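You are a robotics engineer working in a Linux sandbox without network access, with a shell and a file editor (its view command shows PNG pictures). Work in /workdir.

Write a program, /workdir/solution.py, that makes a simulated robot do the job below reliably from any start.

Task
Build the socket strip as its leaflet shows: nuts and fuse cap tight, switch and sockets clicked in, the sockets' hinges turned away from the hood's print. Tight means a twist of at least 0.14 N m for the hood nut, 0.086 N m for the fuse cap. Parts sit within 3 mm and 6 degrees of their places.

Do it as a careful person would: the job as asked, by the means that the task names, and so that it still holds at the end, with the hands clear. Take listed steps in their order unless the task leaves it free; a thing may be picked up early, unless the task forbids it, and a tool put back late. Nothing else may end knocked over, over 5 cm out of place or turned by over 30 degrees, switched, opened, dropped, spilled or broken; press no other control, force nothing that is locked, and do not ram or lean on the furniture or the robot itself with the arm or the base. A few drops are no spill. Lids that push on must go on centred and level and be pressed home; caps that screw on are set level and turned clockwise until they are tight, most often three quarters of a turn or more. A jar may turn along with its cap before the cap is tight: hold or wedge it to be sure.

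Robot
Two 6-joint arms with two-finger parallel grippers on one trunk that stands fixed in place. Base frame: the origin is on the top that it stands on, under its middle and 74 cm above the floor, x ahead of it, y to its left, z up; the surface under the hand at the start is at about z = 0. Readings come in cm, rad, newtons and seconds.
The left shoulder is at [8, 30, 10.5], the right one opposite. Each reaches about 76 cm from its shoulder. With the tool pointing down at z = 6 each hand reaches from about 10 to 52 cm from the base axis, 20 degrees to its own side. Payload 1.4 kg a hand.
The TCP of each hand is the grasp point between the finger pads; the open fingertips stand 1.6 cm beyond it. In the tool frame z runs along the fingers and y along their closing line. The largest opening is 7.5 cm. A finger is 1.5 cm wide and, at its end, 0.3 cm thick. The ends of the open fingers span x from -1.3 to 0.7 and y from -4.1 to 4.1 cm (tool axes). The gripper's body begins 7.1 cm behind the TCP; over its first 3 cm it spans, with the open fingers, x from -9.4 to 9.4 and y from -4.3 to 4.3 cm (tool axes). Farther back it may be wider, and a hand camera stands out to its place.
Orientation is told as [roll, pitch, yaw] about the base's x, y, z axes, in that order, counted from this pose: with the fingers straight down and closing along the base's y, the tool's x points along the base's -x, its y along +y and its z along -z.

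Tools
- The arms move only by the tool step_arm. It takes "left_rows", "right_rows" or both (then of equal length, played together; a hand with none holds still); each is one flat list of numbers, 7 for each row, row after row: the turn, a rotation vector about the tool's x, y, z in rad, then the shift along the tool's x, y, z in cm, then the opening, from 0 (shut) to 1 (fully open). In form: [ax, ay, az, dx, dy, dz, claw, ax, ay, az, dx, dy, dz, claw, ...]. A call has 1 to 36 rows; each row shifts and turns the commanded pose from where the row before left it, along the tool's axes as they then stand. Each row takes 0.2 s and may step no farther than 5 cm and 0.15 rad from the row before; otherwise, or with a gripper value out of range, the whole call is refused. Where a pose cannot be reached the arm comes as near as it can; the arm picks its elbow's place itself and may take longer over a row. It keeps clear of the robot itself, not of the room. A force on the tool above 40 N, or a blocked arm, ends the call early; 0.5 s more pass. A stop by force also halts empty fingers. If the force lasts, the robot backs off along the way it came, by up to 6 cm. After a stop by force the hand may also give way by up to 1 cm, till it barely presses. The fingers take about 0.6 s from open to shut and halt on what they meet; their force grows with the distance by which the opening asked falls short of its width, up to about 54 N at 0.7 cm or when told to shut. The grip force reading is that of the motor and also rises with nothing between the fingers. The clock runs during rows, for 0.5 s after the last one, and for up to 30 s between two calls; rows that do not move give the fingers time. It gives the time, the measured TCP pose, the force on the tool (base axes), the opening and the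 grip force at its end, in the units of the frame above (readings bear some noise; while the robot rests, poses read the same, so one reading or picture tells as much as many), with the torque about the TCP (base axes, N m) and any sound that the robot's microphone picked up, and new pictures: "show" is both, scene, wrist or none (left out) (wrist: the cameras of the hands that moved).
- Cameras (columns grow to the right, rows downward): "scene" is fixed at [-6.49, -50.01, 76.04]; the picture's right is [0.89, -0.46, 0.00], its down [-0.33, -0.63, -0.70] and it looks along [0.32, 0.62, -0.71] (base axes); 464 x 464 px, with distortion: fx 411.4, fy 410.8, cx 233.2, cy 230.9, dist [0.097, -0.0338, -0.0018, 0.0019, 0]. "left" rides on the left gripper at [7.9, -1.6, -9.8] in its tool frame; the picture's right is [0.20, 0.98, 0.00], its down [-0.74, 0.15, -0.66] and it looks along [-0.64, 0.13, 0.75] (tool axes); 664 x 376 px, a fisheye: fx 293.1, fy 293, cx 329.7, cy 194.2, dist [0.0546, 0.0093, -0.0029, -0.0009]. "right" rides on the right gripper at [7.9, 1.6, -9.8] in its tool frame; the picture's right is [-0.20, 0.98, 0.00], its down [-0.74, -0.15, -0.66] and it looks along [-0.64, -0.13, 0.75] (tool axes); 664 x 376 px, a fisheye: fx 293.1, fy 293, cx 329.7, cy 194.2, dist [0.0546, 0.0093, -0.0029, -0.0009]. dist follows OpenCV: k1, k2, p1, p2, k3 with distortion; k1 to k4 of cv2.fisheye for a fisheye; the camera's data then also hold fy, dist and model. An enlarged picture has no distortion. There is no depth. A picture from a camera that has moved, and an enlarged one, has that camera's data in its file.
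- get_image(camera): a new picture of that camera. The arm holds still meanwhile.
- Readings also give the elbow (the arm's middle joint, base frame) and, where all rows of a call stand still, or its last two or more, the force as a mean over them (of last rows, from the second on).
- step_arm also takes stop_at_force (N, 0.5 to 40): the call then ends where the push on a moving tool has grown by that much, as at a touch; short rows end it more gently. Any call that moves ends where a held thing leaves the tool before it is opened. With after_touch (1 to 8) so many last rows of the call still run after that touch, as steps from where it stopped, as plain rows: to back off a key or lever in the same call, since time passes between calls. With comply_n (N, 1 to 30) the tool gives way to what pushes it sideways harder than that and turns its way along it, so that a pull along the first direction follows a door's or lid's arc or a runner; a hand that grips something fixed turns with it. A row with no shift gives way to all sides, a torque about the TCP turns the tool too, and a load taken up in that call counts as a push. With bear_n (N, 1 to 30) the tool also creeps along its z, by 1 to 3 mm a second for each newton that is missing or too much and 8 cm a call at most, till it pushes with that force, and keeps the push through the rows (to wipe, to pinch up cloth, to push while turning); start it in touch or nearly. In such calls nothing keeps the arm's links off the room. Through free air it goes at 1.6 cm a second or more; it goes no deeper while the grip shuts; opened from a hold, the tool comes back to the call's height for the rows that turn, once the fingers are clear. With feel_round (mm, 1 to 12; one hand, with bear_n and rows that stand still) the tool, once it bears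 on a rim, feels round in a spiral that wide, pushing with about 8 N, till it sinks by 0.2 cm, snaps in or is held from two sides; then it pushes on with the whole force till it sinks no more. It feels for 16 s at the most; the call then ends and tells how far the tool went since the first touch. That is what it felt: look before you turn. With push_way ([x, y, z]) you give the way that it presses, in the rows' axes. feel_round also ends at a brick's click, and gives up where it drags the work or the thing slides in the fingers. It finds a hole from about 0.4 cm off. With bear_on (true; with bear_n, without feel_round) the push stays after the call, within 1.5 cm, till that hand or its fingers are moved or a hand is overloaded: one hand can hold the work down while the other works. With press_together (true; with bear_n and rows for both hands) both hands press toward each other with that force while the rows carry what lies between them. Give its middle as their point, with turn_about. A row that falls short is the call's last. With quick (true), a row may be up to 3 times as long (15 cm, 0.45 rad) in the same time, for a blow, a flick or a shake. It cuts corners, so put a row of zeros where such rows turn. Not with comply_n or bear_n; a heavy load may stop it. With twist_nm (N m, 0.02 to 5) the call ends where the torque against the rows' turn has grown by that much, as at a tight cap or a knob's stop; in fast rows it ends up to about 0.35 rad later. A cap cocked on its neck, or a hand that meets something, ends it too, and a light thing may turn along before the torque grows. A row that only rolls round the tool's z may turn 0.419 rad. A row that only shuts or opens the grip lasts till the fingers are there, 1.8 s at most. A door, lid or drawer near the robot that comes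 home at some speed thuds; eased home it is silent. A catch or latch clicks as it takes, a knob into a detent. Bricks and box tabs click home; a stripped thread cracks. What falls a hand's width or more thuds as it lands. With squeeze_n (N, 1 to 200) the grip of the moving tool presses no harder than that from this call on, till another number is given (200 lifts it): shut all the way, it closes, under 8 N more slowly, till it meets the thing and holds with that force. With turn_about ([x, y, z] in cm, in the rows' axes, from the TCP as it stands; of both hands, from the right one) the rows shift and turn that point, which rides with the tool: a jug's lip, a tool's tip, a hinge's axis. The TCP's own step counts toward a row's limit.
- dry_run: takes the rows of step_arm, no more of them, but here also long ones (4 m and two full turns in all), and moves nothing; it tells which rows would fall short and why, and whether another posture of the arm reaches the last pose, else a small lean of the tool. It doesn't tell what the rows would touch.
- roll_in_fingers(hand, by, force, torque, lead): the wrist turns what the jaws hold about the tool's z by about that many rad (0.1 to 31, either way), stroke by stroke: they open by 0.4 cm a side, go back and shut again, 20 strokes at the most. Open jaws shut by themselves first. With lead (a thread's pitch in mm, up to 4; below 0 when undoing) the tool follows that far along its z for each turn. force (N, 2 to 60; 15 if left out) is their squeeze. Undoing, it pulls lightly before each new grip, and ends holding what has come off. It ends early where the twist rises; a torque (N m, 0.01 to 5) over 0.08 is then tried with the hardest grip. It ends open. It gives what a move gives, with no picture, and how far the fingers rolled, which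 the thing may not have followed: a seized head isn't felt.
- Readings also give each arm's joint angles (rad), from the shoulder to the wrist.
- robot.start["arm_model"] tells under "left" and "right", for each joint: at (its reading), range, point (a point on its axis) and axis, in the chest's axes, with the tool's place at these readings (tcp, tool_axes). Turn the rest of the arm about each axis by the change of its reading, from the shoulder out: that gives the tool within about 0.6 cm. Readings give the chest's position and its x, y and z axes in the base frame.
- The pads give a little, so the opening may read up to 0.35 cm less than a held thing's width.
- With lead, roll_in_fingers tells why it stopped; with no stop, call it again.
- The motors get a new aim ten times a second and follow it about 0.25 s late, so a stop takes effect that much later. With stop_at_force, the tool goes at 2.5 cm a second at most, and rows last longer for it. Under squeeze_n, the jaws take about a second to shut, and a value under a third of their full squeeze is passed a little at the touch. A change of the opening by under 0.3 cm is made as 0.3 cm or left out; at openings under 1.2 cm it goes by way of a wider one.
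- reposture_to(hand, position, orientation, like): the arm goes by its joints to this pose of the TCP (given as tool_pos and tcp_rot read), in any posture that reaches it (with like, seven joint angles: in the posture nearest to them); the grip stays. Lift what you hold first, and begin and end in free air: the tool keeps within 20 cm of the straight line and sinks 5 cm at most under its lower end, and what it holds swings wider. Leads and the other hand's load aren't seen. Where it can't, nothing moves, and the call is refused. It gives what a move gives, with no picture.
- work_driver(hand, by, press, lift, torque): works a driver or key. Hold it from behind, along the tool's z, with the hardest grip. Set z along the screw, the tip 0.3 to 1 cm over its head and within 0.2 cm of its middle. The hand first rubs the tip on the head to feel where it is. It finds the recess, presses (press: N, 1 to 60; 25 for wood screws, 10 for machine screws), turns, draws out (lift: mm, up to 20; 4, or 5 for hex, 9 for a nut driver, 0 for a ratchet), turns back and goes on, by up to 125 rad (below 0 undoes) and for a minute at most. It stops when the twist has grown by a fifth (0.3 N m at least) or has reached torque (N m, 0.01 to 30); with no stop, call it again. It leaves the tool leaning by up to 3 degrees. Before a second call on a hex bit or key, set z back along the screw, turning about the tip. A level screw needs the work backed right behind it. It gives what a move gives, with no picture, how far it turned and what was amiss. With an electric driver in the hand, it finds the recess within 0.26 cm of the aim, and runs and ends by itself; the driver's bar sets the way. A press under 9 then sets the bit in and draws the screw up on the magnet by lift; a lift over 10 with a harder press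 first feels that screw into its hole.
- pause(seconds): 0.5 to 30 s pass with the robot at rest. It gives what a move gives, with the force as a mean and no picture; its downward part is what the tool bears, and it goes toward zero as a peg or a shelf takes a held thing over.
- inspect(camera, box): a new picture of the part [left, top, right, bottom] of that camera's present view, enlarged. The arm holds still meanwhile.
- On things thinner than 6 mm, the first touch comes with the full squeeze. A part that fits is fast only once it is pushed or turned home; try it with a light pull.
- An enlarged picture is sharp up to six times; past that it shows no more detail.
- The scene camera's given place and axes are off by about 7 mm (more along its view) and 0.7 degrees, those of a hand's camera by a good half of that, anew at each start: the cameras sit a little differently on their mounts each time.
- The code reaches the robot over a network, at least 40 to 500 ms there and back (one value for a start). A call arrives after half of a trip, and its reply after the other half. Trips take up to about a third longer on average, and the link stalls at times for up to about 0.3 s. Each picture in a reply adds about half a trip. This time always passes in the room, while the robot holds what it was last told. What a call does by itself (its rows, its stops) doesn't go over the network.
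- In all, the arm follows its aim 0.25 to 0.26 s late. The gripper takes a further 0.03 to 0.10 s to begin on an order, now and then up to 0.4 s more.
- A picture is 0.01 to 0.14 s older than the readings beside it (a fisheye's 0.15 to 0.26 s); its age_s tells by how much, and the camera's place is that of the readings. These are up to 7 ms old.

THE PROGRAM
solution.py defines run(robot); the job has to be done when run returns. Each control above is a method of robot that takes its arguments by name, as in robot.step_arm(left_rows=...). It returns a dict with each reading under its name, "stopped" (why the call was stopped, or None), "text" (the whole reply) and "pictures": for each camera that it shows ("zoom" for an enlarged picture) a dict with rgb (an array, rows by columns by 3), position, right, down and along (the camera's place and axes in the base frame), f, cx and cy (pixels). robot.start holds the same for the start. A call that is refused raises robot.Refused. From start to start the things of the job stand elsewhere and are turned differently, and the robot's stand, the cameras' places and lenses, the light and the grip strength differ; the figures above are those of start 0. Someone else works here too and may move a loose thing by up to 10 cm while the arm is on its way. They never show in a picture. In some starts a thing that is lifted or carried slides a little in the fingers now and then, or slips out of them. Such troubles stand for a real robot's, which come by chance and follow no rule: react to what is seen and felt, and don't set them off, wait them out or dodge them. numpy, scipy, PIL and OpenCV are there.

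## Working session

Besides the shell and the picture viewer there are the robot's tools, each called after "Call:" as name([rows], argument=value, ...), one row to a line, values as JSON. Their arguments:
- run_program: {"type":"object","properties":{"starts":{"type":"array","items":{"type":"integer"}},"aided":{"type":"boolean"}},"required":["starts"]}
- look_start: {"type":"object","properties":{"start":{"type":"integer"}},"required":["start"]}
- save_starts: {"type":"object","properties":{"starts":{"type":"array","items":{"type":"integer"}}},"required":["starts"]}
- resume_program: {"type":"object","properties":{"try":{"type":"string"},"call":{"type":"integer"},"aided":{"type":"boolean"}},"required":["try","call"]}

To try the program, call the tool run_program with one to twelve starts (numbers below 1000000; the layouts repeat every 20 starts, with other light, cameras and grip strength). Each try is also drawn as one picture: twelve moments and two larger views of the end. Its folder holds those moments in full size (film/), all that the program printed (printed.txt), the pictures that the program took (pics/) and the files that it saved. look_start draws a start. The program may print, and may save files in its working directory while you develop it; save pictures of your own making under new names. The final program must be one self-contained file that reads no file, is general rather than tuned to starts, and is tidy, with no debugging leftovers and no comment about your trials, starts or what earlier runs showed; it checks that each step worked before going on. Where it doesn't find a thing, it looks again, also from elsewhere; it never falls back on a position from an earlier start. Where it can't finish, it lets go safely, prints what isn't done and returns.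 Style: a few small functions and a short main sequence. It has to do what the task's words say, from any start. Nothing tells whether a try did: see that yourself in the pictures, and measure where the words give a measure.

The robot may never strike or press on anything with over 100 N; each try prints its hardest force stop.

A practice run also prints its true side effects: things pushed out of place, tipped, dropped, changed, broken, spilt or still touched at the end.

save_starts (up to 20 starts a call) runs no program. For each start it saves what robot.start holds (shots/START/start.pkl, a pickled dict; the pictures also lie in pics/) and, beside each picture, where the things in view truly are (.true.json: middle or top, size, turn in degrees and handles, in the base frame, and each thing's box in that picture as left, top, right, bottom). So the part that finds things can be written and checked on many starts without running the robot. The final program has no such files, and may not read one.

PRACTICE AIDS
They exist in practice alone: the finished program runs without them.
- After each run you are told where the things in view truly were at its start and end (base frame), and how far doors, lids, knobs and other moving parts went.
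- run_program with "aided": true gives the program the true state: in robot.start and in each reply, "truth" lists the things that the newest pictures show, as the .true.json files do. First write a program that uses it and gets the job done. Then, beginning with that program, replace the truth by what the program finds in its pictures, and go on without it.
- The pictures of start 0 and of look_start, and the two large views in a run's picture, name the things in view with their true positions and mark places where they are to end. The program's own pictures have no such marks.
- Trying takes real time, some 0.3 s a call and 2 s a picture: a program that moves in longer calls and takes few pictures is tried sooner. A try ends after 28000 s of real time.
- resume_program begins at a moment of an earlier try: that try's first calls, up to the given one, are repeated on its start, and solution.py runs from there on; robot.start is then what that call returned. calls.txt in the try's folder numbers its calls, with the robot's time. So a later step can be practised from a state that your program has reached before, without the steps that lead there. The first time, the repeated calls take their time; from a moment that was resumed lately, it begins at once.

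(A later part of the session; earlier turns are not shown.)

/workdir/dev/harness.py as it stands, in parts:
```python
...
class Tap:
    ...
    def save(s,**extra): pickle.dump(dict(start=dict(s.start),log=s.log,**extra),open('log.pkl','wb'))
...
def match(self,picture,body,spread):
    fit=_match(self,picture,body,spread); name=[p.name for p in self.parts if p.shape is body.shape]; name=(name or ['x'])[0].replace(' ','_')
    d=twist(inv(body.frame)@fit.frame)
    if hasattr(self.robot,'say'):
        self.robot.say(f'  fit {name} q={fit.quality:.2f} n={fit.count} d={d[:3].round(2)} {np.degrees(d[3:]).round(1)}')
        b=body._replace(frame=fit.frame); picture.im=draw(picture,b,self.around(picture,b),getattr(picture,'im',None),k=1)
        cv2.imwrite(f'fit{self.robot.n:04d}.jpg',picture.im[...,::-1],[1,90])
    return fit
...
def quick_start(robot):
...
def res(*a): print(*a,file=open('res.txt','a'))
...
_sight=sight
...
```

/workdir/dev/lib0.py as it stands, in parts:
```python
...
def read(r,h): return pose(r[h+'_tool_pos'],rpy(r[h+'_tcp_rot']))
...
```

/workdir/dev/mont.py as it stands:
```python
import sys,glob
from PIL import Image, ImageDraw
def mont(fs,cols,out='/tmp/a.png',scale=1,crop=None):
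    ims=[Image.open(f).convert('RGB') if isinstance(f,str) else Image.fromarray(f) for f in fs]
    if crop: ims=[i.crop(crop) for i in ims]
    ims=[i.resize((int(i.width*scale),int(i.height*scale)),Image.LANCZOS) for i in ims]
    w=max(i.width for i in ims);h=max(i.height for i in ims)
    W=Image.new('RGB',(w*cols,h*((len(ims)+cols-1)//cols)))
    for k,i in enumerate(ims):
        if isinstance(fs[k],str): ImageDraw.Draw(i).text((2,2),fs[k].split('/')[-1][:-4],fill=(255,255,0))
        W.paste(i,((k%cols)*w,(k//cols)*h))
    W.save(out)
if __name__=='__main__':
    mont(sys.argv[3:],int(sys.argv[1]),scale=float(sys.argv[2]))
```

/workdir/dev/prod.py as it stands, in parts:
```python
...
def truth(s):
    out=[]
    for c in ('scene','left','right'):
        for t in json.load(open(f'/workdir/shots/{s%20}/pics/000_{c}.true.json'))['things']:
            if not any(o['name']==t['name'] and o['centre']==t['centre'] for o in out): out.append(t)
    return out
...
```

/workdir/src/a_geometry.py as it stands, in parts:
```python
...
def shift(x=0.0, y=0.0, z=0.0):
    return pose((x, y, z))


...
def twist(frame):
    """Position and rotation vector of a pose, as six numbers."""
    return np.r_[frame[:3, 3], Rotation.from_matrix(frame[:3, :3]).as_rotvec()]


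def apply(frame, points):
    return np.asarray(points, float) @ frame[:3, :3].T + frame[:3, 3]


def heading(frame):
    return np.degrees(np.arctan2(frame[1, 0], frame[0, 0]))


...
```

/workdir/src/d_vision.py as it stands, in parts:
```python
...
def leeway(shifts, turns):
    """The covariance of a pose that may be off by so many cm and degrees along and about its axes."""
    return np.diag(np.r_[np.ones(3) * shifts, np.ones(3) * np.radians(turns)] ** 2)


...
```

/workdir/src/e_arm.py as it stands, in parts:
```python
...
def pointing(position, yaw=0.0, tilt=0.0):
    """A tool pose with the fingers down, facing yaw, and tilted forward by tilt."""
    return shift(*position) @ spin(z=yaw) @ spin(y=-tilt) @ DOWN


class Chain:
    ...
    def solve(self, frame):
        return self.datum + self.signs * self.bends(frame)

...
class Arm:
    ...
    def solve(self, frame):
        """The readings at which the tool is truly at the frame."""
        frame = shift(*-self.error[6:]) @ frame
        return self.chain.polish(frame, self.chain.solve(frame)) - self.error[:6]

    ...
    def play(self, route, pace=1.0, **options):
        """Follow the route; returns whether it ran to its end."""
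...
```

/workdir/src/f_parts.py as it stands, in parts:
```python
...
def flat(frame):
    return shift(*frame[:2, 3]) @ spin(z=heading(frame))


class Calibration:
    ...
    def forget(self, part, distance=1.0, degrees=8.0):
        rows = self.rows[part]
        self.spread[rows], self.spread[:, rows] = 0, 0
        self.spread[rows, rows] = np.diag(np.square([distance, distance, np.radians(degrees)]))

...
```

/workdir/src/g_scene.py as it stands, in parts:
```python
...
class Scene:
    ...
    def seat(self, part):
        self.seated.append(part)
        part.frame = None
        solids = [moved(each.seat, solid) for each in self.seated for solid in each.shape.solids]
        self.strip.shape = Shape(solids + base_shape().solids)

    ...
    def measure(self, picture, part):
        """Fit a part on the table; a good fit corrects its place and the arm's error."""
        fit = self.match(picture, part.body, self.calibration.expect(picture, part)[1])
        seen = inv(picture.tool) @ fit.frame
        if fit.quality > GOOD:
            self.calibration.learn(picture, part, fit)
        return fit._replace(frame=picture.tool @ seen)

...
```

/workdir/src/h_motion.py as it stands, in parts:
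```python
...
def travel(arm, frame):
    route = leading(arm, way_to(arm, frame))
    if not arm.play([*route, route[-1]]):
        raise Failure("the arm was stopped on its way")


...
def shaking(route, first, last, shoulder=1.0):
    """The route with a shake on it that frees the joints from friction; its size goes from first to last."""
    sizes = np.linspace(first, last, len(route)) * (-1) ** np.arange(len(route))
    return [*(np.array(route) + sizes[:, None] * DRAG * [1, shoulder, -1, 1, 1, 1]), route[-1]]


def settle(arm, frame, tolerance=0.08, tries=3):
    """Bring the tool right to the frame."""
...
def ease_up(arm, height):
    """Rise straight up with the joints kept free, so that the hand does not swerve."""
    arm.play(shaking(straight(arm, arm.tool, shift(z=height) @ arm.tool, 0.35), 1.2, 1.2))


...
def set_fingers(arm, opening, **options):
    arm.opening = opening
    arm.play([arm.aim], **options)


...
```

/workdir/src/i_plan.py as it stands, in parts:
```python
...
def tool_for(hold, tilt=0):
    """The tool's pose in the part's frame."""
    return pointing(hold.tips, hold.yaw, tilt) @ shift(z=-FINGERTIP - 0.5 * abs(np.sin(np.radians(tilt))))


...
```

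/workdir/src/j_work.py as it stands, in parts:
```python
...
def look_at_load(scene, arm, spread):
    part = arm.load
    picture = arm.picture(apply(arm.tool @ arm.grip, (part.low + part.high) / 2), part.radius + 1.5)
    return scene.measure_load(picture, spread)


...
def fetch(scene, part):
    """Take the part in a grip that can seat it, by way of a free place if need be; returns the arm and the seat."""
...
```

```bash
cd /workdir && cat src/i_plan.py src/j_work.py src/k_fit.py
```

```text
# ---------------------------------------------------------------- choosing an arm and a grip

# In a part's frame: where the fingertips go, which way the tool faces, and the part's width between the fingers.
Hold = namedtuple("Hold", "tips yaw width")
HOLDS = {
    "bar": [Hold((0, 0, 0.3), yaw, 0.6) for yaw in (0, 180)],
    "gland": [Hold((-2.05, 0, 0.7), 0, 2.77), Hold((-1.5, 0, 0.75), 180, 2.77)],
    "block": [Hold((0, 0, 0.7), yaw, 1.8 if yaw % 180 else 3.8) for yaw in range(0, 360, 90)],
    "hood": [Hold((0, 0, 1.6), yaw, 6) for yaw in (0, 180)],
    "nut": [Hold((0, 0, 0.3), yaw, 2.14) for yaw in range(0, 360, 30)],
    "fuse": [Hold((0, 0, 2.1), yaw, 0.6) for yaw in range(0, 360, 30)],
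    "cap": [Hold((0, 0, 0.6), yaw, 1.94) for yaw in range(0, 360, 30)],
    "switch": [Hold((0, 0, 1.35), yaw, 3.3) for yaw in (0, 180)],
    "socket": [Hold((0, 0, 2.65), yaw, 4.35) for yaw in (90, 270)],
}
TILTS = (0, 10, 20, 30, 40, -15, -30)
Grip = namedtuple("Grip", "cost arm hold tool goal")


def tool_for(hold, tilt=0):
    """The tool's pose in the part's frame."""
    return pointing(hold.tips, hold.yaw, tilt) @ shift(z=-FINGERTIP - 0.5 * abs(np.sin(np.radians(tilt))))


def gape(hold):
    return min(hold.width + 1.4, WIDEST)


def clearance(scene, part, tool, width):
    """The gap, up to 1 cm, between the hand and everything but the part."""
    hand = hand_shape(round(width, 1))
    gap = min(1, 3 * apply(tool, hand.points)[:, 2].min())
    for other in scene.lying(but=part):
        if norm((other.frame - tool)[:2, 3]) < other.radius + 15:
            gap = other.shape.gap(apply(inv(other.frame) @ tool, hand.wire), gap)
            gap = hand.gap(apply(inv(tool) @ other.frame, other.shape.points), gap)
    return gap


def risk(scene, arm, part, tool, width):
    """How undesirable it is to have the hand there: infinite if it cannot be."""
    room = min(arm.room(tool), arm.room(shift(z=2.5) @ tool))
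    gap = clearance(scene, part, tool, width) if room > ROOM else 0
    return np.inf if gap < 0.05 else 0.15 / room + 10 * (1 - gap) ** 3


def ranked(grips):
    return sorted((grip for grip in grips if grip.cost < np.inf), key=lambda grip: grip.cost)


def taking(scene, part, start, grips):
    """Those of the grips that can be had with the part at the start, the best first."""
    return ranked(grip._replace(cost=grip.cost + risk(scene, grip.arm, part, start @ grip.tool, gape(grip.hold)))
                  for grip in grips)


def leaving(scene, part, grip, goals):
    """The grip with the best of the goals for it to leave the part at."""
    costs = [risk(scene, grip.arm, part, goal @ grip.tool, grip.hold.width + 0.3) for goal in goals]
    return grip._replace(cost=grip.cost + min(costs), goal=goals[np.argmin(costs)])


def seating_grips(scene, part):
    """The upright grips with which the part can be brought to the mouth of its seat."""
    mouth = shift(z=FITS[part.kind].entry) @ scene.strip.frame @ part.seat
    goals = [mouth @ spin(z=turn) for turn in range(0, 360, part.symmetry or 30)]
    return ranked(leaving(scene, part, Grip(0, arm, hold, tool_for(hold), None), goals)
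                  for arm in scene.arms for hold in HOLDS[part.kind])


def free_places(scene, part):
    """Poses on the open table between the arms and the strip where the part would have room."""
    x, y = scene.strip.frame[:2, 3]
    spots = itertools.product(np.arange(17, x + 9, 2.0), np.arange(y - 28, y + 28, 2.0))
    places = [shift(*spot) @ spin(z=turn) for spot in spots for turn in range(0, 360, 30)]
    outline = part.shape.points * [1, 1, 0] if part.radius > 4 else disc(part.radius, [0], MAT, sides=8).points
    outline = np.vstack([outline * share + [0, 0, 0.2] for share in (0, 0.3, 0.6, 1)])[::1 + len(outline) // 20]
    points = np.array([apply(place, outline) for place in places])
    room = np.full(len(places), 3.0)
    for other in scene.lying(but=part):
        local = apply(inv(other.frame), points)
        outside = np.maximum(other.low - local, local - other.high)[..., :2]
        room = np.minimum(room, norm(np.maximum(outside, 0), axis=2).min(1))
    return [place for place, gap in zip(places, room) if gap >= min(room.max(), 3) - 1e-6]


def relay_grips(scene, part, seating):
    """Grips that bring the part to a free place from which a seating grip can take it."""
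    grips = [Grip((tilt / 15) ** 2, arm, hold, tool_for(hold, tilt), None)
             for arm in scene.arms for hold in HOLDS[part.kind] for tilt in TILTS]
    seating = seating[:1] if part.symmetry == 0 else seating
    ease = {}
    for index, place in enumerate(places := free_places(scene, part)):
        ease[index] = max(min(grip.arm.room(place @ grip.tool), 0.35) for grip in seating)
    found = []
    for grip in taking(scene, part, part.frame, grips)[:10]:
        def merit(index):
            room = min(ease[index], grip.arm.room(places[index] @ grip.tool), 0.3)
            return room - 0.002 * norm((places[index] - part.frame)[:2, 3])
        goals = [places[index] for index in sorted(ease, key=merit)[-12:] if taking(scene, part, places[index], seating)]
        found += [leaving(scene, part, grip, goals)] if goals else []
    return ranked(found)


def allowed(part, grips):
    """The first of the grips that the robot can get to without meeting itself."""
    return next((grip for grip in grips[:10] if grip.arm.allows(way_to(grip.arm, part.frame @ grip.tool))), None)
# ---------------------------------------------------------------- picking and placing

SQUEEZE = {"fuse": 15, "hood": 30}


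def clear_way(scene, arm):
    for other in scene.arms:
        if other is not arm:
            park(other)


def look_at_load(scene, arm, spread):
    part = arm.load
    picture = arm.picture(apply(arm.tool @ arm.grip, (part.low + part.high) / 2), part.radius + 1.5)
    return scene.measure_load(picture, spread)


def pick(scene, part, grip):
    arm, hold = grip.arm, grip.hold
    clear_way(scene, arm)
    arm.opening = gape(hold)
    travel(arm, shift(z=part.high[2] + 1.0 - hold.tips[2]) @ part.frame @ grip.tool)
    if scene.look(arm, part).quality < GOOD:
        raise Failure(f"the {part.name} is not where it was")
    grasp = part.frame @ grip.tool
    move(arm, shift(z=0.25) @ grasp)
    settle(arm, grasp, 0.12, 2)
    set_fingers(arm, 0, squeeze_n=SQUEEZE.get(part.kind, 45))
    if abs(arm.width - hold.width) > 0.45:
        raise Failure(f"the fingers missed the {part.name}")
    arm.load, arm.grip = part, inv(arm.tool) @ part.frame
    if part.kind == "fuse":
        ease_up(arm, 2)
    arm.play(leading(arm, upright_way(arm, arm.tool)[1:]))
    look_at_load(scene, arm, leeway([0.25, 0.25, 0.1], 3))


def let_go(arm):
    """Open the fingers a little and draw them off the part."""
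    part, place = arm.load, arm.tool @ arm.grip
    arm.play([arm.read])
    set_fingers(arm, max(arm.width + 0.8, 1.3) if part.kind != "hood" else WIDEST)
    part.frame, arm.load = place, None
    ease_up(arm, apply(place, part.shape.points)[:, 2].max() - lowest(arm, arm.tool) + 0.8)


def put_down(scene, arm, place):
    part = arm.load
    travel(arm, shift(z=1) @ place @ inv(arm.grip))
    arm.play(shaking(straight(arm, arm.tool, shift(z=-0.15) @ place @ inv(arm.grip), 0.2), 1.2, 0.6))
    let_go(arm)
    part.frame = flat(part.frame)
    scene.calibration.forget(part, 0.3, 3)


def fetch(scene, part):
    """Take the part in a grip that can seat it, by way of a free place if need be; returns the arm and the seat."""
    for _ in range(3):
        seating = seating_grips(scene, part)
        grip = allowed(part, taking(scene, part, part.frame, seating))
        if grip:
            seat = inv(scene.strip.frame) @ shift(z=-FITS[part.kind].entry) @ grip.goal
            pick(scene, part, grip)
            return grip.arm, seat
        grip = allowed(part, relay_grips(scene, part, seating))
        if not grip:
            break
        pick(scene, part, grip)
        put_down(scene, grip.arm, grip.goal)
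    raise Failure(f"no hand can take the {part.name}")
# ---------------------------------------------------------------- bringing parts into their seats

# A part goes in with one corner of its foot first. Pairs are along and across the foot, whose long side is
# turned by so many degrees from the part's x: the corner, how far it dips (degrees), and how far inside it starts.
Fitting = namedtuple("Fitting", "entry depth turn corner dips insets skew")
FITS = {
    "bar": Fitting(0.58, 0.58, 0, (7.8, 0.3), (2.2, 20), (0.5, 0.2), 0.9),
    "gland": Fitting(1.8, 1.8, 90, (1.29, 0.13), (8, 12), (0.25, 0.14), 2),
    "block": Fitting(0.5, 0.5, 90, (1.9, 0.9), (5, 10), (0.25, 0.25), 1),
    "hood": Fitting(1.9, 1.9, 0, (0, 0), (0, 0), (0, 0), 0),
    "nut": Fitting(1.7, 1.7, 0, (0, 0), (0, 0), (0, 0), 0),
    "fuse": Fitting(3.03, 0.8, 0, (0, 0.3), (0, 15), (0, 0.15), 0),
    "cap": Fitting(0.93, 0.93, 0, (0, 0), (0, 0), (0, 0), 0),
    "switch": Fitting(1.78, 1.0, 90, (1.39, 0.98), (6, 8), (0.25, 0.25), 1),
    "socket": Fitting(2.2, 2.2, 90, (0, 1.79), (0, 8), (0, 0.3), 0),
}


def sight(scene, arm, seat):
    """Look at the load and the strip together; returns where the load's seat is."""
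    part = arm.load
    picture = arm.picture(apply(arm.tool @ arm.grip, (0, 0, 0)), min(max(part.radius + 2, 6), 12))
    scene.calibration.forget(scene.strip, 0.4, 2)
    strip = scene.measure(picture, scene.strip)
    if strip.quality < GOOD:
        raise Failure("the strip is not where it was")
    if scene.measure_load(picture, leeway(0.1, 1.5)).quality < GOOD:
        look_at_load(scene, arm, leeway(0.4, 5))
    return strip.frame @ seat


def corner_first(fit, sides):
    """The part's poses relative to its seat as it goes in with the corner on these sides first."""
    (along, across), skew = fit.insets, fit.skew
    sunk = -max(0.6, 2 * fit.corner[0] * np.sin(np.radians(fit.dips[0])) + 0.35)
    keys = [(-along, -across, 0.35, 1, 1, 0), (-along, -across, -0.3, 1, 1, 0), (-along, 0.1, -0.4, 1, 1, 0),
            (-along, 0, -0.55, 1, 0.35, 0), (0.2, 0, -0.5, 1, 0.35, skew), (0.2, 0, sunk, 1, 0.35, skew),
            (0.15, 0, sunk, 1, 0.35, -skew), (0, 0, -0.8, 0, 0, 0), (0, 0, -fit.depth - 0.3, 0, 0, 0)]
    counts = (6, 6, 8, 6, 4, 14, 8, 2 + 2 * int(fit.depth / 0.6))
    keys = [keys[0], *np.vstack([np.linspace(a, b, n + 1)[1:] for a, b, n in zip(keys, keys[1:], counts)])]
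    mirror = np.diag([*sides, 1, 1])
    frames = []
    for x, y, z, dip_along, dip_across, turn in keys:
        frame = shift(fit.corner[0] + x, fit.corner[1] + y, fit.entry + z) @ spin(z=turn)
        frame = frame @ spin(-dip_across * fit.dips[1], dip_along * fit.dips[0]) @ shift(-fit.corner[0], -fit.corner[1])
        frames.append(spin(z=fit.turn) @ mirror @ frame @ mirror @ spin(z=-fit.turn))
    return frames


def level_way(fit, reach):
    """The part's poses relative to its seat as it goes down level, feeling round by up to the reach."""
    turns = np.linspace(0, 1, 24 if reach else 2)
    circle = [shift(reach * t * np.cos(13 * t), reach * t * np.sin(13 * t), fit.entry - 0.3) for t in turns]
    count = 4 + 2 * int(fit.depth / 0.4)
    return [shift(z=fit.entry + 0.35), *(shift(z=fit.entry + z) for z in np.linspace(0.25, -0.2, 6)), *circle,
            *(shift(z=fit.entry - z) for z in np.linspace(0.3, fit.depth + 0.3, count))]


def ways_in(scene, arm, goal, attempt):
    """The ways to bring the load into its seat at the goal, the best first."""
    part, fit = arm.load, FITS[arm.load.kind]
    if not any(fit.dips):
        return [level_way(fit, 0.12 * attempt)]
    camera = apply(spin(z=-fit.turn) @ inv(arm.grip), arm.mount[:3, 3])
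    ways = []
    for sides in itertools.product((1, -1), repeat=2):
        way = corner_first(fit, sides)
        cost = risk(scene, arm, part, goal @ shift(z=0.15) @ way[12] @ inv(arm.grip), arm.width)
        ways.append((cost + 3 * (part.kind == "bar" and sides[0] * camera[0] < 0), way))
    return [way for cost, way in sorted(ways, key=lambda pair: pair[0]) if cost < np.inf] or [level_way(fit, 0.25)]


def rattle_in(arm, goal, way):
    route = [arm.solve(goal @ frame @ inv(arm.grip)) for frame in way]
    arm.play([route[0], *shaking([route[0]] * 8, 1.8, 0.6)])
    arm.play(shaking(route[1:], 1.8, 1.8, shoulder=1.4))


def insert(scene, arm, seat):
    """Work the load into its seat; returns whether it went in."""
    fit = FITS[arm.load.kind]
    travel(arm, shift(z=fit.entry + 1) @ scene.strip.frame @ seat @ inv(arm.grip))
    for attempt in range(6):
        goal = sight(scene, arm, seat)
        ways = ways_in(scene, arm, goal, attempt)
        rattle_in(arm, goal, ways[attempt % len(ways[:2])])
        goal = sight(scene, arm, seat)
        height = (inv(goal) @ arm.tool @ arm.grip)[2, 3]
        if height < fit.entry - min(fit.depth - 0.2, 0.5):
            return True
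        ease_up(arm, fit.entry + 1 - height)
    return False
```

```bash
cd /workdir && cat dev/prod.py dev/harness.py dev/exp.py solution.py dev/replay.py; ls runs | tail -20; ls runs/024_start6 runs/024_start6/* | head -60
```

```text
# loads the production modules into the caller's globals:  exec(open('/workdir/dev/prod.py').read())
import glob,pickle,json,sys,os,time
sys.path.insert(0,'/workdir/dev')
_src=globals().get('SRC','/workdir/src')
for _f in sorted(glob.glob(_src+'/[a-z]_*.py')): exec(compile(open(_f).read(),_f,'exec'))
from mont import mont
np.set_printoptions(precision=3,suppress=True,linewidth=200)
def draw(pic,body,others=(),im=None,k=1.5,gain=1.):
    if im is None: im=cv2.convertScaleAbs(cv2.resize(pic.rgb,None,fx=k,fy=k,interpolation=cv2.INTER_CUBIC),alpha=gain)
    e=outline(pic,body,others,spacing=4,limit=3000)
    if len(e.points)<2: return im
    o,s=edge_offsets(pic,body.frame,e,3); ok=(s*np.exp(-.5*(o/1.6)**2)).max(1)
    for p,g in zip((pic.pixels(apply(body.frame,e.points))+.5)*k-.5,ok):
        cv2.circle(im,tuple(np.round(p*16).astype(int)),12,(0,255,255) if g>.3 else (255,0,255),-1,cv2.LINE_AA,4)
    return im
def truth(s):
    out=[]
    for c in ('scene','left','right'):
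        for t in json.load(open(f'/workdir/shots/{s%20}/pics/000_{c}.true.json'))['things']:
            if not any(o['name']==t['name'] and o['centre']==t['centre'] for o in out): out.append(t)
    return out
class Recorder:
    """wraps the robot and logs every call"""
    def __init__(s,robot): s.robot=robot; s.start=robot.start; s.Refused=robot.Refused; s.log=[]
    def __getattr__(s,name):
        f=getattr(s.robot,name)
        def call(**k):
            r=f(**k); s.log.append((name,k,dict(r))); return r
        return call
    def save(s,**extra): pickle.dump(dict(start=dict(s.start),log=s.log,**extra),open('log.pkl','wb'))
# dev helpers for runs: exec after prod.py
KIND={'strip base':'base','brown bus bar':'brown bar','green bus bar':'green bar','blue bus bar':'blue bar','terminal block':'block','strip gland':'gland','strip hood':'hood','cartridge fuse':'fuse','hood nut':'nut','snap-in socket':'socket','rocker switch':'switch','fuse cap':'cap'}
def part_frame(t):
    n=KIND[t['name']]; F=shift(*t['centre'][:2])@spin(z=t['yaw'])
    if n=='gland': F=F@spin(z=90)@shift(x=1.31)
    if n=='fuse': F=F@shift(z=.4)
    return F
def aided(scene,things):
    for t in things:
        if t['name'] in KIND:
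            for p in scene.parts:
                if p.name==KIND[t['name']] and p.frame is None:
                    p.frame=part_frame(t); scene.calibration.forget(p,.3,3); break
class Tap:
    """wraps the robot: counts and logs calls"""
    def __init__(s,robot,first=0): s.robot=robot; s.start=robot.start; s.Refused=robot.Refused; s.n=first; s.log=[]; s.real={}; s.f=open('trace.txt','w')
    def __getattr__(s,name):
        f=getattr(s.robot,name)
        def call(**k):
            t0=time.time(); r=f(**k); s.real[name]=s.real.get(name,0)+time.time()-t0; s.n+=1; s.log.append((s.n,name,k,dict(r)))
            if name not in('inspect','dry_run'):
                keep=[l for l in r['text'].split('\n') if not re.match(r'(t|left_\w+|right_\w+|(left|right)_joint angles|chest \w+|truth):',l)]
                h='left' if 'left_rows' in k or k.get('hand')=='left' else 'right'
                o={a:(len(b)//7 if 'rows' in a else b) for a,b in k.items()}
                s.say(name,o,'t',r.get('t'),r.get(h+'_tool_pos'),'F',r.get(h+'_ft_force'),'w',r.get(h+'_gripper_width'),' | '.join(keep)[:600])
            return r
        return call
    def say(s,*a): print(f'[{s.n}]',*a,file=s.f,flush=True)
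    def save(s,**extra): pickle.dump(dict(start=dict(s.start),log=s.log,**extra),open('log.pkl','wb'))
import re
def state(scene):
    P=scene.parts; C=scene.calibration
    return dict(start=scene.first,arms=[dict(error=a.error,mount=a.mount,aim=a.aim,command=a.command,opening=a.opening,grip=a.grip,load=P.index(a.load) if a.load else None) for a in scene.arms],
        frames=[p.frame for p in P],seats=[p.seat for p in P],seated=[P.index(p) for p in scene.seated],spread=C.spread.copy())
def checkpoint(scene,name=''):
    n=scene.robot.n; pickle.dump(state(scene),open(f'state{n}.pkl','wb')); scene.robot.say('CHECKPOINT',name)
def restore(robot,st):
    now=robot.start; robot.start=st['start']; scene=Scene(robot); scene.first=st['start']; P=scene.parts
    for a,d in zip(scene.arms,st['arms']):
        a.__dict__.update(d); a.load=P[d['load']] if d['load'] is not None else None
        if now is not None and 'left_tool_pos' in now: a.note(now)
    for p,s in zip(P,st['seats']): p.seat=s
    for i in st['seated']: scene.seat(P[i])
    for p,f in zip(P,st['frames']): p.frame=f
    scene.calibration.spread=st['spread']
    return scene
def resume(robot,run,n): return restore(Tap(robot,n),pickle.load(open(f'/workdir/runs/{run}/state{n}.pkl','rb')))
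def fresh(robot):
    scene=Scene(Tap(robot)); scene.first=dict(robot.start); return scene
_match=Scene.match
def match(self,picture,body,spread):
    fit=_match(self,picture,body,spread); name=[p.name for p in self.parts if p.shape is body.shape]; name=(name or ['x'])[0].replace(' ','_')
    d=twist(inv(body.frame)@fit.frame)
    if hasattr(self.robot,'say'):
        self.robot.say(f'  fit {name} q={fit.quality:.2f} n={fit.count} d={d[:3].round(2)} {np.degrees(d[3:]).round(1)}')
        b=body._replace(frame=fit.frame); picture.im=draw(picture,b,self.around(picture,b),getattr(picture,'im',None),k=1)
        cv2.imwrite(f'fit{self.robot.n:04d}.jpg',picture.im[...,::-1],[1,90])
    return fit
Scene.match=match
def quick_start(robot):
    scene=fresh(robot); aided(scene,robot.start['truth']); T=scene.robot; L,R=scene.arms
    for A in (L,R):
        A.reset_aim(); park(A); T.say('fingers',find_fingers(A.picture(apply(A.tool,[0,0,0]),5.6)))
    for A,views in ((R,((60,22),(10,18))),(L,((-20,0),(-80,-6)))):
        clear_way(scene,A)
        for yaw,dx in views:
            p=apply(scene.strip.frame,[0,0,13])+[0,-dx,0]; d=p-A.chain.foot; p=A.chain.foot+d*[*[min(1,42/norm(d[:2]))]*2,1]
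            travel(A,raised(A,pointing(p,yaw))); scene.look(A,scene.strip)
    return scene
def report(scene,arm,seat,tag):
    g=sight(scene,arm,seat); e=twist(inv(g@arm.grip)@arm.tool@arm.grip); e[3:]=np.degrees(e[3:]); scene.robot.say(tag,e[:3].round(2),e[3:].round(1)); return g,e
def res(*a): print(*a,file=open('res.txt','a'))
def vec(F):
    e=twist(F); return '(%+.0f %+.0f %+.0f|%+.1f %+.1f %+.1f)'%(*e[:3]*100,*np.degrees(e[3:]))
_sight=sight
def sight(scene,arm,seat):
    b0=scene.strip.frame; g=_sight(scene,arm,seat)
    res(f'  [{scene.robot.n}] sight',vec(inv(g)@arm.tool@arm.grip),'base',(scene.strip.frame-b0)[:2,3].round(1),'w',arm.width); return g
_pick=pick
def pick(scene,part,grip):
    res(f'[{scene.robot.n}] pick',part.name,grip.arm.hand,'cost %.1f'%grip.cost,'yaw',grip.hold.yaw,'tilt %.0f'%np.degrees(np.arccos(-grip.tool[2,2])),'to',grip.goal[:2,3].round()); _pick(scene,part,grip)
    res('   grip off',vec(grip.tool@grip.arm.grip),'w',grip.arm.width)
def check(scene,arm,part,seat):
    picture=arm.picture(apply(scene.strip.frame@seat,(0,0,1)),min(max(part.radius+2,6),12))
    scene.calibration.forget(scene.strip,.4,2); strip=scene.measure(picture,scene.strip)
    fit=scene.match(picture,Body(part.shape,strip.frame@seat),leeway(.3,3))
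    res(f'  [{scene.robot.n}] check q %.2f %.2f'%(strip.quality,fit.quality),vec(inv(strip.frame@seat)@fit.frame))
def assemble(scene):
    for part in scene.kit:
        if part in scene.seated: continue
        checkpoint(scene,part.name)
        arm,seat=fetch(scene,part)
        ok=insert(scene,arm,seat); res('  inserted',ok)
        if not ok: return
        if part.kind in('nut','cap'):
            checkpoint(scene,'screw'); arm.play([arm.read])
            for k in range(4):
                arm.note(scene.robot.roll_in_fingers(hand=arm.hand,by=12,force=15,torque=.2 if part.kind=='nut' else .12,lead=1.5))
                t=[l for l in arm.reply['text'].split('\n') if not re.match(r'(t|left_\w+|right_\w+|(left|right)_joint angles|chest \w+|truth):',l)]
                res('  roll',arm.tool[2,3].round(2),t)
                if arm.reply['stopped']: break
            part.frame=arm.tool@arm.grip; arm.load=None; arm.opening=arm.width; arm.reset_aim(); ease_up(arm,2.5)
        else:
            if part.kind=='socket': res('  press',[l for l in press(arm,(arm.tool@arm.grip)[:3,3],25).split('\n') if 'sound' in l or 'click' in l]); sight(scene,arm,seat)
            let_go(arm)
        if part.kind=='switch':
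            check(scene,arm,part,seat); set_fingers(arm,0,squeeze_n=10)
            top=pointing(apply(scene.strip.frame@seat,(0,0,2.42+FINGERTIP)),heading(arm.tool@DOWN)); settle(arm,shift(z=1)@top); move(arm,shift(z=-.1)@top,.3)
            res('  press',[l for l in press(arm,apply(arm.tool,(0,0,FINGERTIP)),25).split('\n') if 'sound' in l or 'click' in l],vec(inv(top)@arm.tool)); arm.opening=4; ease_up(arm,1.5)
        check(scene,arm,part,seat)
        part.seat=seat; scene.seat(part)
def run(robot):
    scene=quick_start(robot); T=scene.robot
    try: assemble(scene)
    except Failure as e: print('FAIL',e)
    finally: T.save(); res({k:round(v) for k,v in T.real.items()},'cpu',round(time.process_time()))
exec(open('/workdir/dev/prod.py').read()); exec(open('/workdir/dev/harness.py').read())
def run(robot):
    scene=quick_start(robot); T=scene.robot; rng=np.random.default_rng(1)
    try:
        y=scene.strip.frame[1,3]; part=scene.kit[2 if y<15 else 0 if y>25 else 1]; arm,seat=fetch(scene,part); fit=FITS['bar']
        travel(arm,shift(z=1.5)@scene.strip.frame@seat@inv(arm.grip))
        for trial in range(8):
            goal=_sight(scene,arm,seat); sx=np.sign(arm.grip[0,0]); sy=[1,-1][trial%2]; size=[1.8,1.3][trial//2%2]
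            out=-sy*np.sign((goal[:2,1]@(goal[:2,3]-arm.chain.foot[:2])))
            way=corner_first(fit,(sx,sy)); notes=[]
            def note(tag):
                e=twist(inv(goal)@arm.tool@arm.grip); notes.append(f'{tag}{e[0]*sx*100:+.0f}{e[1]*sy*100:+.0f}{e[2]*100:+.0f}/{np.degrees(e[5])*sx*sy*10:+.0f}')
            route=[arm.solve(goal@f@inv(arm.grip)) for f in way]
            if min(arm.room(goal@f@inv(arm.grip)) for f in way)<0: continue
            arm.play([route[0],*shaking([route[0]]*8,1.8,.6)]); note('A'); i=1
            for tag,n in zip('BCDEFGH',(6, 6, 8, 6, 4, 14, 99)):
                arm.play(shaking(route[i:i+n],size,size,1.4)); note(tag); i+=n
            b0=scene.strip.frame; g=_sight(scene,arm,seat); e=twist(inv(g)@arm.tool@arm.grip)
            res('out' if out>0 else 'in',size,*notes,'=> %+.0f%+.0f%+.0f'%(*e[:3]*[sx,sy,1]*100,),'p%.1f y%.1f'%(np.degrees(e[4])*sx,np.degrees(e[5])*sx*sy),(scene.strip.frame-b0)[:2,3].round(1))
            ease_up(arm,1.6-e[2])
    except Failure as e: print('FAIL',e)
    finally: T.save()
def load(run):
    D=pickle.load(open(f'/workdir/runs/{run}/log.pkl','rb'))
    class R: start=D['start']
    arms={h:Arm(R,h) for h in ('left','right')}; pics=[]
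    for name,k,r in D['log']:
        if 'left_tool_pos' in r:
            for a in arms.values(): a.note(r)
        if name=='inspect' and k['camera'] in arms: pics.append(HandPicture(arms[k['camera']],r['pictures']['zoom']))
    return D,list(arms.values()),pics
def truthframe(t): return shift(*t['centre'][:2])@spin(z=t['yaw'])
018_start6
018_start8
019_start1
019_start6
019_start8
020_start4
020_start6
020_start8
021_start4
021_start6
021_start8
022_start4
022_start6
022_start8
023_start4
023_start6
023_start8
024_start4
024_start6
024_start8
runs/024_start6/calls.txt
runs/024_start6/film.png
runs/024_start6/fit0008.jpg
runs/024_start6/fit0010.jpg
runs/024_start6/fit0013.jpg
runs/024_start6/fit0015.jpg
runs/024_start6/fit0018.jpg
runs/024_start6/fit0023.jpg
runs/024_start6/fit0025.jpg
runs/024_start6/fit0026.jpg
runs/024_start6/fit0035.jpg
runs/024_start6/fit0037.jpg
runs/024_start6/fit0038.jpg
runs/024_start6/fit0047.jpg
runs/024_start6/fit0049.jpg
runs/024_start6/fit0050.jpg
runs/024_start6/fit0059.jpg
runs/024_start6/fit0061.jpg
runs/024_start6/fit0062.jpg
runs/024_start6/fit0071.jpg
runs/024_start6/log.pkl
runs/024_start6/printed.txt
runs/024_start6/res.txt
runs/024_start6/solution.py
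runs/024_start6/trace.txt

runs/024_start6:
calls.txt
film
film.png
fit0008.jpg
fit0010.jpg
fit0013.jpg
fit0015.jpg
fit0018.jpg
fit0023.jpg
fit0025.jpg
fit0026.jpg
fit0035.jpg
fit0037.jpg
fit0038.jpg
fit0047.jpg
fit0049.jpg
fit0050.jpg
fit0059.jpg
fit0061.jpg
fit0062.jpg
fit0071.jpg
log.pkl
pics
printed.txt
res.txt
solution.py
trace.txt

runs/024_start6/film:
00_0s.png
01_12s.png
02_28s.png
03_40s.png
```

```bash
cd /workdir && grep -l feel_round runs/*/solution.py; for r in $(grep -l feel_round runs/*/trace.txt); do echo $r; grep feel_round $r | cut -c1-520 | head -5; done; cat runs/021_start6/solution.py; cat runs/021_start*/res.txt | cut -c1-200
```

```text
runs/014_start0/solution.py
runs/014_start6/solution.py
runs/014_start8/solution.py
runs/014_start6/trace.txt
[22] step_arm {'left_rows': 3, 'bear_n': 8, 'feel_round': 3} t 62.9 [30.63, 7.49, 2.36] F [1.5, -2.1, 10.7] w 0.53 left_mean force: [0.13, -0.26, 9.12] | right_mean force: [-0.05, -0.01, 0.01] | left joints allow a turn about the tool's z of: [1.222, -2.967] | the left tool went since the first touch: [0.02, -0.01, -0.04]
[47] step_arm {'left_rows': 3, 'bear_n': 8, 'feel_round': 3} t 142.8 [31.75, 7.54, 2.2] F [-4.8, 2.8, 9.3] w 0.53 left_mean force: [0.49, -0.44, 9.25] | right_mean force: [-0.03, 0.01, -0.03] | left joints allow a turn about the tool's z of: [1.222, -2.793] | the left tool went since the first touch: [0.01, -0.01, -0.03]
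runs/014_start8/trace.txt
[21] step_arm {'left_rows': 3, 'bear_n': 8, 'feel_round': 3} t 53.7 [30.62, 25.83, 1.93] F [-1.5, -0.1, 9.1] w 0.55 left_mean force: [-0.29, -0.04, 9.25] | right_mean force: [0.02, 0.08, 0.01] | left joints allow a turn about the tool's z of: [0.873, -3.491] | the left tool went since the first touch: [0.02, -0.01, -0.03]
exec(open('/workdir/dev/prod.py').read()); exec(open('/workdir/dev/harness.py').read())
def nudge(arm,frame):
    q=arm.solve(frame); a=q+DRAG*np.tanh((q-arm.read)/.003); arm.play([a,a],pace=.6)
def taps(arm,goal,corner,E,keys,note,up,down):
    corner=np.array(corner)
    def tool(x,y,roll,pitch,height):
        frame=goal@shift(*(corner+[x,y]),0)@spin(roll,pitch)@shift(*-corner)@inv(arm.grip)
        return shift(z=height)@frame
    a=arm.solve(tool(*keys[0],E+.35)); arm.play([a,*shaking([a]*8,1.8,.6),a]); note('A')
    nudge(arm,tool(*keys[0],E-.4)); note('B'); last=keys[0]
    for k in keys[1:]:
        h=arm.tool[2,3]-tool(*last,0)[2,3]+.135*(last[3]-k[3])*np.sign(corner[0])*0
        nudge(arm,tool(*k,h+up)); note('u')
        nudge(arm,tool(*k,h-down)); note('d'); last=k
def run(robot):
    scene=quick_start(robot); T=scene.robot; rng=np.random.default_rng(1)
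    try:
        part=scene.kit[0]; arm,seat=fetch(scene,part); E=.58
        travel(arm,shift(z=1.5)@scene.strip.frame@seat@inv(arm.grip)); checkpoint(scene,'over')
        g=sight(scene,arm,seat)
        for trial in range(8):
            V=trial%2; up=[.05,.12][trial//2%2]
            goal=g@arm.grip; err=rng.uniform(-1,1,3)*[.07,.07,.3]
            sy=np.sign((goal[:2,1]@(goal[:2,3]-arm.chain.foot[:2])))
            sx=np.sign(arm.grip[0,0]); r=20*sy; goal=goal@shift(x=-.08*sx)
            notes=[]
            def note(tag):
                e=twist(inv(goal)@arm.tool@arm.grip); notes.append(f'{tag}{e[0]*sx*100:+.0f}{e[1]*sy*100:+.0f}{e[2]*100:+.0f}')
            X=-.25*sx; Y=.25*sy; p=[0,1.5][V]*sx
            keys=[(X,Y,r,p),(-X,Y,r,p),(-X,Y,r,0),(-X*.6,-Y*.4,r,0),(-X*.6,-Y*.4,r/2,0),(0,0,0,0),(0,0,0,0)]
            taps(arm,goal@shift(*err[:2])@spin(z=err[2]),(7.8*sx,-.3*sy),E,keys,note,up,.45)
            b0=scene.strip.frame
            g,e=report(scene,arm,seat,'after'); 
            print(V,up,(err*[sx,sy,sx*sy]*100).round().astype(int),*notes,(e[:3]*[sx,sy,1]*100).round().astype(int),e[3:].round(1),'base',(scene.strip.frame-b0)[:2,3].round(1),file=open('res.txt','a'))
            route=straight(arm,arm.tool,shift(z=1.5)@arm.tool,.2); arm.play(shaking(route,1.2,1.2)+[route[-1]])
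            g=sight(scene,arm,seat)
    except Failure as e: print('FAIL',e)
    finally: T.save()
0 0.05 [ 0  6 21] A-27+21+101 B-37+54+55 u+8+38+61 d+34+44+49 u+26+27+51 d+31+38+47 u+11+7+64 d+22+8+41 u+31+4+41 d+28+9+23 u+28-1+26 d+23+2+22 u+21-5+27 d+22-2+22 [15  2 26] [ 1.6  1.  -0.4] base [-0
1 0.05 [-6 -3  5] A-33+15+122 B-32+17+50 u+5+32+67 d+10+33+40 u+1+32+41 d+10+64+41 u-5-0+56 d+2+7+24 u+8-7+9 d+6-9-1 u+6-18-2 d+2-15-6 u+5-15-1 d+2-15-6 [ -5   4 -12] [ 0.1 -0.4 -0.2] base [-0.1  0. ]
0 0.12 [-5 -1 -3] A-22+7+89 B-37+37+44 u+11+31+61 d+21+23+17 u+19+15+33 d+17+27+15 u+7-23+32 d+16+4+15 u+18-4+8 d+12-4-6 u+16-17-10 d+6-15-17 u+10-15-8 d+0-11-17 [-3  0 -8] [ 0.4 -0.5 -0.3] base [-0.1
1 0.12 [ 7  4 -2] A-15+23+120 B-18+20+56 u+18+22+70 d+33+28+31 u+22+36+31 d+20+74+28 u+18-6+38 d+26+19+25 u+26+4+19 d+19+1+9 u+22-11+4 d+17-7-4 u+20-9+3 d+12-4-5 [-4 -4  1] [-0.4 -0.6 -0.2] base [0.  
0 0.05 [ 2  4 12] A-17+12+93 B-27+45+60 u+24+13+62 d+34+28+29 u+26+28+32 d+32+44+29 u+28-0+42 d+26+15+28 u+30-1+15 d+25+1+2 u+29-12-1 d+23-7-5 u+23-8-0 d+21-7-5 [-4 -1 -7] [-2.1 -0.1 -0.2] base [-0.  
1 0.05 [ 1 -5  6] A-24+14+122 B-25+5+42 u+16+23+56 d+33+30+19 u+30+32+18 d+30+50+16 u+20-23+19 d+20-4+17 u+24-15+4 d+23-14-10 u+25-23-10 d+20-20-15 u+14-25-11 d+18-21-15 [-5  1 -6] [-0.3 -0.3 -0.2] ba
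0 0.12 [  4  -3 -15] A-24+18+100 B-36+35+47 u+24+17+54 d+18+29+24 u+30+22+30 d+29+33+14 u+11-12+33 d+25-6+14 u+28-19+12 d+25-18-14 u+25-28-14 d+20-22-19 u+12-26-14 d+18-21-19 [ -5   3 -10] [-0.1 -0.5 
1 0.12 [  3   0 -29] A-21+19+122 B-20+21+48 u+13+15+59 d+22+25+17 u+12+27+19 d+18+63+17 u+11-5+30 d+12+12+15 u+25+0+12 d+14+1-10 u+23-18-9 d+13-8-18 u+22-17-3 d+9+0-17 [ -4   3 -11] [-0.2 -0.2 -0.2] b
0 0.05 [ 0  6 21] A-18+24+86 B-20+28+65 u+11+24+69 d+15+28+48 u+15+28+51 d+15+28+46 u+7+9+48 d+5+11+42 u+16+12+44 d+10+11+18 u+11+1+15 d+6+0+6 u+11+3+9 d+2-4+3 [-7 -5  3] [-1.7 -0.6 -0.3] base [0. 0.]
1 0.05 [-6 -3  5] A-25+10+105 B-32+16+53 u+6+19+57 d+12+19+42 u+11+15+36 d+17+30+28 u+4-10+42 d+6-5+30 u+15-9+26 d+12-8+15 u+15-16+11 d+10-16-2 u+9-16+3 d+8-14-3 [-8 -7  6] [-0.8 -0.7 -0.4] base [-0.1
0 0.12 [-5 -1 -3] A-24+23+83 B-40+40+61 u+16+28+68 d+14+24+41 u+26+21+51 d+16+23+42 u+14+3+47 d+9+3+38 u+19-4+37 d+15-3+21 u+21-11+10 d+10-10+8 u+16-11+23 d+8-6+5 [-7 -6 11] [-0.8 -0.8 -0.2] base [-0.
1 0.12 [ 7  4 -2] A-11+22+110 B-22+22+67 u+29+25+77 d+36+25+45 u+24+25+60 d+16+45+42 u+28-6+49 d+26-5+36 u+35-4+40 d+31-2+29 u+32-13+21 d+16-3+17 u+20-2+20 d+14-4+11 [-7 -3  1] [ 1.3 -0.6 -0.3] base [
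0 0.05 [ 2  4 12] A-5+22+84 B-40+44+72 u+43+22+77 d+53+15+56 u+53+15+61 d+49+20+56 u+37-0+63 d+36-0+58 u+44+4+55 d+42+4+50 u+35-6+47 d+25-7+41 u+30-6+44 d+27-4+41 [25  1 38] [ 3.2  1.5 -0.3] base [-0.
1 0.05 [ 1 -5  6] A-13+10+106 B-27+23+54 u+13+25+48 d+13+24+36 u+12+17+32 d+19+29+28 u+16+4+33 d+13+4+29 u+25-9+21 d+13-8+6 u+18-18+16 d+14-13+4 u+20-18+9 d+11-13+3 [-6  5 -1] [-0.3 -0.2 -0.1] base [-
0 0.12 [  4  -3 -15] A-26+23+88 B-33+22+51 u+10+20+52 d+15+24+32 u+17+22+37 d+18+23+32 u+9-4+34 d+13+1+29 u+23-7+29 d+18-11+17 u+23-21+16 d+16-13-2 u+21-17+9 d+15-12-1 [-6 -7 11] [-1.  -0.8 -0.3] base
1 0.12 [  3   0 -29] A-9+22+110 B-7+17+55 u+49+11+54 d+45+7+36 u+33+11+39 d+38+28+35 u+24-1+41 d+23-1+38 u+30-2+34 d+25-3+23 u+33-16+20 d+19-17+11 u+29-12+23 d+14-13+4 [-5 -4  6] [-1.7 -0.4 -0.1] base
0 0.05 [ 0  6 21] A-29+12+94 B-39+53+63 u+7+31+78 d+25+26+30 u+14+25+34 d+24+28+29 u+20-17+37 d+27-17+26 u+26-21+12 d+24-22+2 u+25-35+8 d+22-27+3 u+22-28+10 d+21-29+3 [-4  6  3] [-0.6 -0.2  0. ] base 
1 0.05 [-6 -3  5] A-34+4+118 B-23+20+61 u+21+15+68 d+31+40+52 u+25+30+51 d+30+38+39 u+25-31+50 d+27-3+38 u+36-1+34 d+38-1+24 u+32-15+27 d+27-8+20 u+25-16+31 d+17-6+21 [22  3 36] [0.4 1.3 0.3] base [-0
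0 0.12 [-5 -1 -3] A-33+12+100 B-42+47+60 u+16+29+81 d+28+24+55 u+24+28+72 d+20+44+56 u+12-11+75 d+23-6+48 u+23-18+48 d+21-13+29 u+19-26+32 d+12-19+27 u+10-26+37 d+6-18+27 [-1 -1 34] [0.1 1.  0.6] base
1 0.12 [ 7  4 -2] A-16+7+114 B-17+33+69 u+16+29+90 d+47+35+59 u+36+29+61 d+29+70+59 u+17-6+86 d+28-15+59 u+35-12+63 d+30-13+60 u+29-17+67 d+21-6+59 u+20-5+71 d+13+6+56 [  6 -16  61] [-0.1 -0.   0.5] b
0 0.05 [ 2  4 12] A-23+19+103 B-35+34+66 u+17+32+80 d+32+40+61 u+29+37+70 d+29+42+61 u+22-17+70 d+34+1+59 u+36-2+60 d+34-1+56 u+36-9+63 d+28+0+58 u+32-14+69 d+25-3+60 [19  6 63] [-0.3 -0.2  0.5] base 
1 0.05 [ 1 -5  6] A-24+6+122 B-33+23+60 u+14+12+77 d+13+22+52 u+16+20+34 d+24+27+25 u+12-30+35 d+20-17+24 u+23-22+11 d+23-24-2 u+24-36+4 d+20-30-1 u+20-32+5 d+21-30-4 [ 0  6 -2] [-0.5  0.3  0.1] base 
0 0.12 [  4  -3 -15] A-24+11+102 B-22+43+56 u+14+27+77 d+31+27+23 u+33+21+29 d+33+31+19 u+18-23+26 d+32-11+21 u+26-21+12 d+24-17-3 u+29-31+4 d+25-27-6 u+16-20+8 d+19-11-7 [-4  6 -1] [-0.5  0.   0.1] b
1 0.12 [  3   0 -29] A-17+6+120 B-12+19+54 u+11+24+79 d+27+27+29 u+19+26+26 d+22+40+18 u+24-34+30 d+23+1+21 u+24-10+10 d+21-8-3 u+26-26+0 d+18-18-5 u+25-24+0 d+16-18-8 [-3  6 -2] [-0.1 -0.1  0. ] base
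```

View /workdir/runs/024_start6/fit0037.jpg

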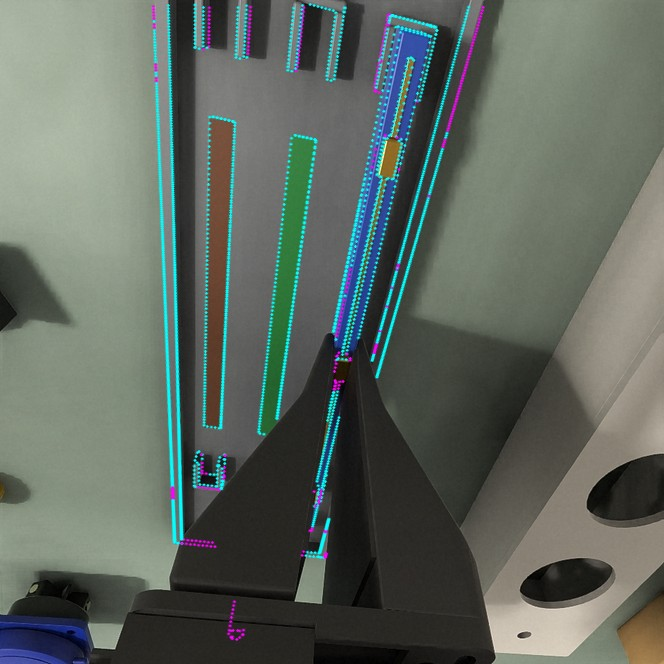

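```bash
cd /workdir
python3 - <<'EOF'
exec(open('/workdir/dev/prod.py').read())
for s in range(20):
    t=[t for t in truth(s) if t['name']=='strip base'][0]; print(s,t['centre'][:2],t['yaw'],end=' | ')
EOF
cat > dev/exp_cage.py <<'EOF'
def zigzag(arm,tool,goal,keys,step=.1,size=1.2):
    pts=[np.array(keys[0],float)]
    for k in keys[1:]:
        n=int(norm(np.array(k)-pts[-1])/step)+1; pts+=list(np.linspace(pts[-1],k,n+1)[1:])
    route=[arm.solve(goal@shift(*p)@inv(goal)@tool) for p in pts]
    arm.play(shaking(route,size,size))
def peek(scene,arm,part,seat):
    picture=arm.picture(apply(scene.strip.frame@seat,(0,0,0)),10)
    scene.calibration.forget(scene.strip,.4,2); strip=scene.measure(picture,scene.strip)
    g=strip.frame@seat
    fit=scene.match(picture,Body(part.shape,g@shift(z=.3)),leeway([.2,.15,.3],[4,2,1]))
    return g,fit
def cage(robot):
    scene=quick_start(robot); T=scene.robot
    try:
        y=scene.strip.frame[1,3]; part=scene.kit[2 if y<15 else 0 if y>25 else 1]; arm,seat=fetch(scene,part); fit=FITS['bar']
        travel(arm,shift(z=1.5)@scene.strip.frame@seat@inv(arm.grip))
        for trial in range(6):
            goal=_sight(scene,arm,seat); sx=np.sign(arm.grip[0,0]); V=trial%2; notes=[]; b0=scene.strip.frame
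            tool=goal@inv(arm.grip); up=inv(goal)@tool; tool=goal@pointing(up[:3,3]*[1,0,1],heading(up@DOWN))
            def note(tag):
                g,f=peek(scene,arm,part,seat); e=twist(inv(g)@f.frame)
                notes.append(f'{tag} q{f.quality:.2f} {e[0]*sx*100:+.0f}{e[1]*100:+.0f}{e[2]*100:+.0f} r{np.degrees(e[3]):.0f} p{np.degrees(e[4])*sx:.1f} y{np.degrees(e[5]):.1f}'); return f
            a=arm.solve(goal@shift(-.3*sx,0,.95)@inv(goal)@tool); arm.play([a,*shaking([a]*8,1.8,.6)])
            zigzag(arm,tool,goal,[(-.3*sx,0,.95),(-.3*sx,0,.5)],.07)
            part.frame=None; arm.load=None; set_fingers(arm,1.0); w=arm.width
            note('put')
            A=.42; z=.1
            if V==0:
                zigzag(arm,tool,goal,[(-.3*sx,0,.5),(-.3*sx,0,z),*[((-.3+.14*i)*sx,A*(-1)**i,z) for i in range(7)],(.54*sx,0,z)])
            else:
                zigzag(arm,tool,goal,[(-.3*sx,0,.5),(-.3*sx,0,z),*[(-.3*sx,A*(-1)**i,z) for i in range(3)],(-.3*sx,0,z)])
                note('z1')
                set_fingers(arm,0,squeeze_n=4); zigzag(arm,tool,goal,[(-.3*sx,0,z),(.2*sx,0,z)],.07); set_fingers(arm,1.0)
                note('push')
                zigzag(arm,tool,goal,[*[((.2+.05*i)*sx,A*(-1)**i,z) for i in range(3)],(.3*sx,0,z)])
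            f=note('end')
            res(V,'w',w,*notes,(scene.strip.frame-b0)[:2,3].round(1))
            settle(arm,f.frame@pointing((0,0,.3+FINGERTIP),90-90*(-sx if False else sx)) if False else f.frame@inv(arm.grip)@shift(x=-arm.grip[0,3]*0),.12,2) if False else None
            hold=[h for h in HOLDS['bar'] if (inv(tool_for(h))[0,0]*sx>0)][0]
            settle(arm,flat(f.frame)@shift(z=f.frame[2,3])@tool_for(hold),.12,2)
            set_fingers(arm,0,squeeze_n=25); arm.load=part; arm.grip=inv(arm.tool)@f.frame
            ease_up(arm,1.6); look_at_load(scene,arm,leeway([.25,.25,.15],3))
    except Failure as e: print('FAIL',e)
    finally: T.save()
EOF
sed -i '/if False else None/d' dev/exp_cage.py
cat > solution.py <<'EOF'
exec(open('/workdir/dev/prod.py').read()); exec(open('/workdir/dev/harness.py').read())
exec(open('/workdir/dev/exp.py').read()); exec(open('/workdir/dev/exp_cage.py').read())
def run(robot): cage(robot)
EOF
```

```text
0 [31.3, 8.7] -88.0 | 1 [33.9, 15.4] -88.0 | 2 [33.5, 14.6] -96.0 | 3 [33.1, 19.3] -86.0 | 4 [31.8, 21.9] -103.0 | 5 [32.6, 12.3] -96.0 | 6 [31.9, 11.2] -87.0 | 7 [32.5, 13.1] -96.0 | 8 [32.8, 29.9] -90.0 | 9 [33.6, 31.6] -95.0 | 10 [31.8, 11.5] -90.0 | 11 [31.8, 11.5] -90.0 | 12 [31.0, 28.4] 106.0 | 13 [32.9, 29.7] -87.0 | 14 [32.6, 12.3] -88.0 | 15 [31.2, 21.4] -78.0 | 16 [30.7, 11.8] -91.0 | 17 [34.3, 21.5] -90.0 | 18 [31.8, 11.5] -90.0 | 19 [26.6, 6.3] -90.0 | 
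```

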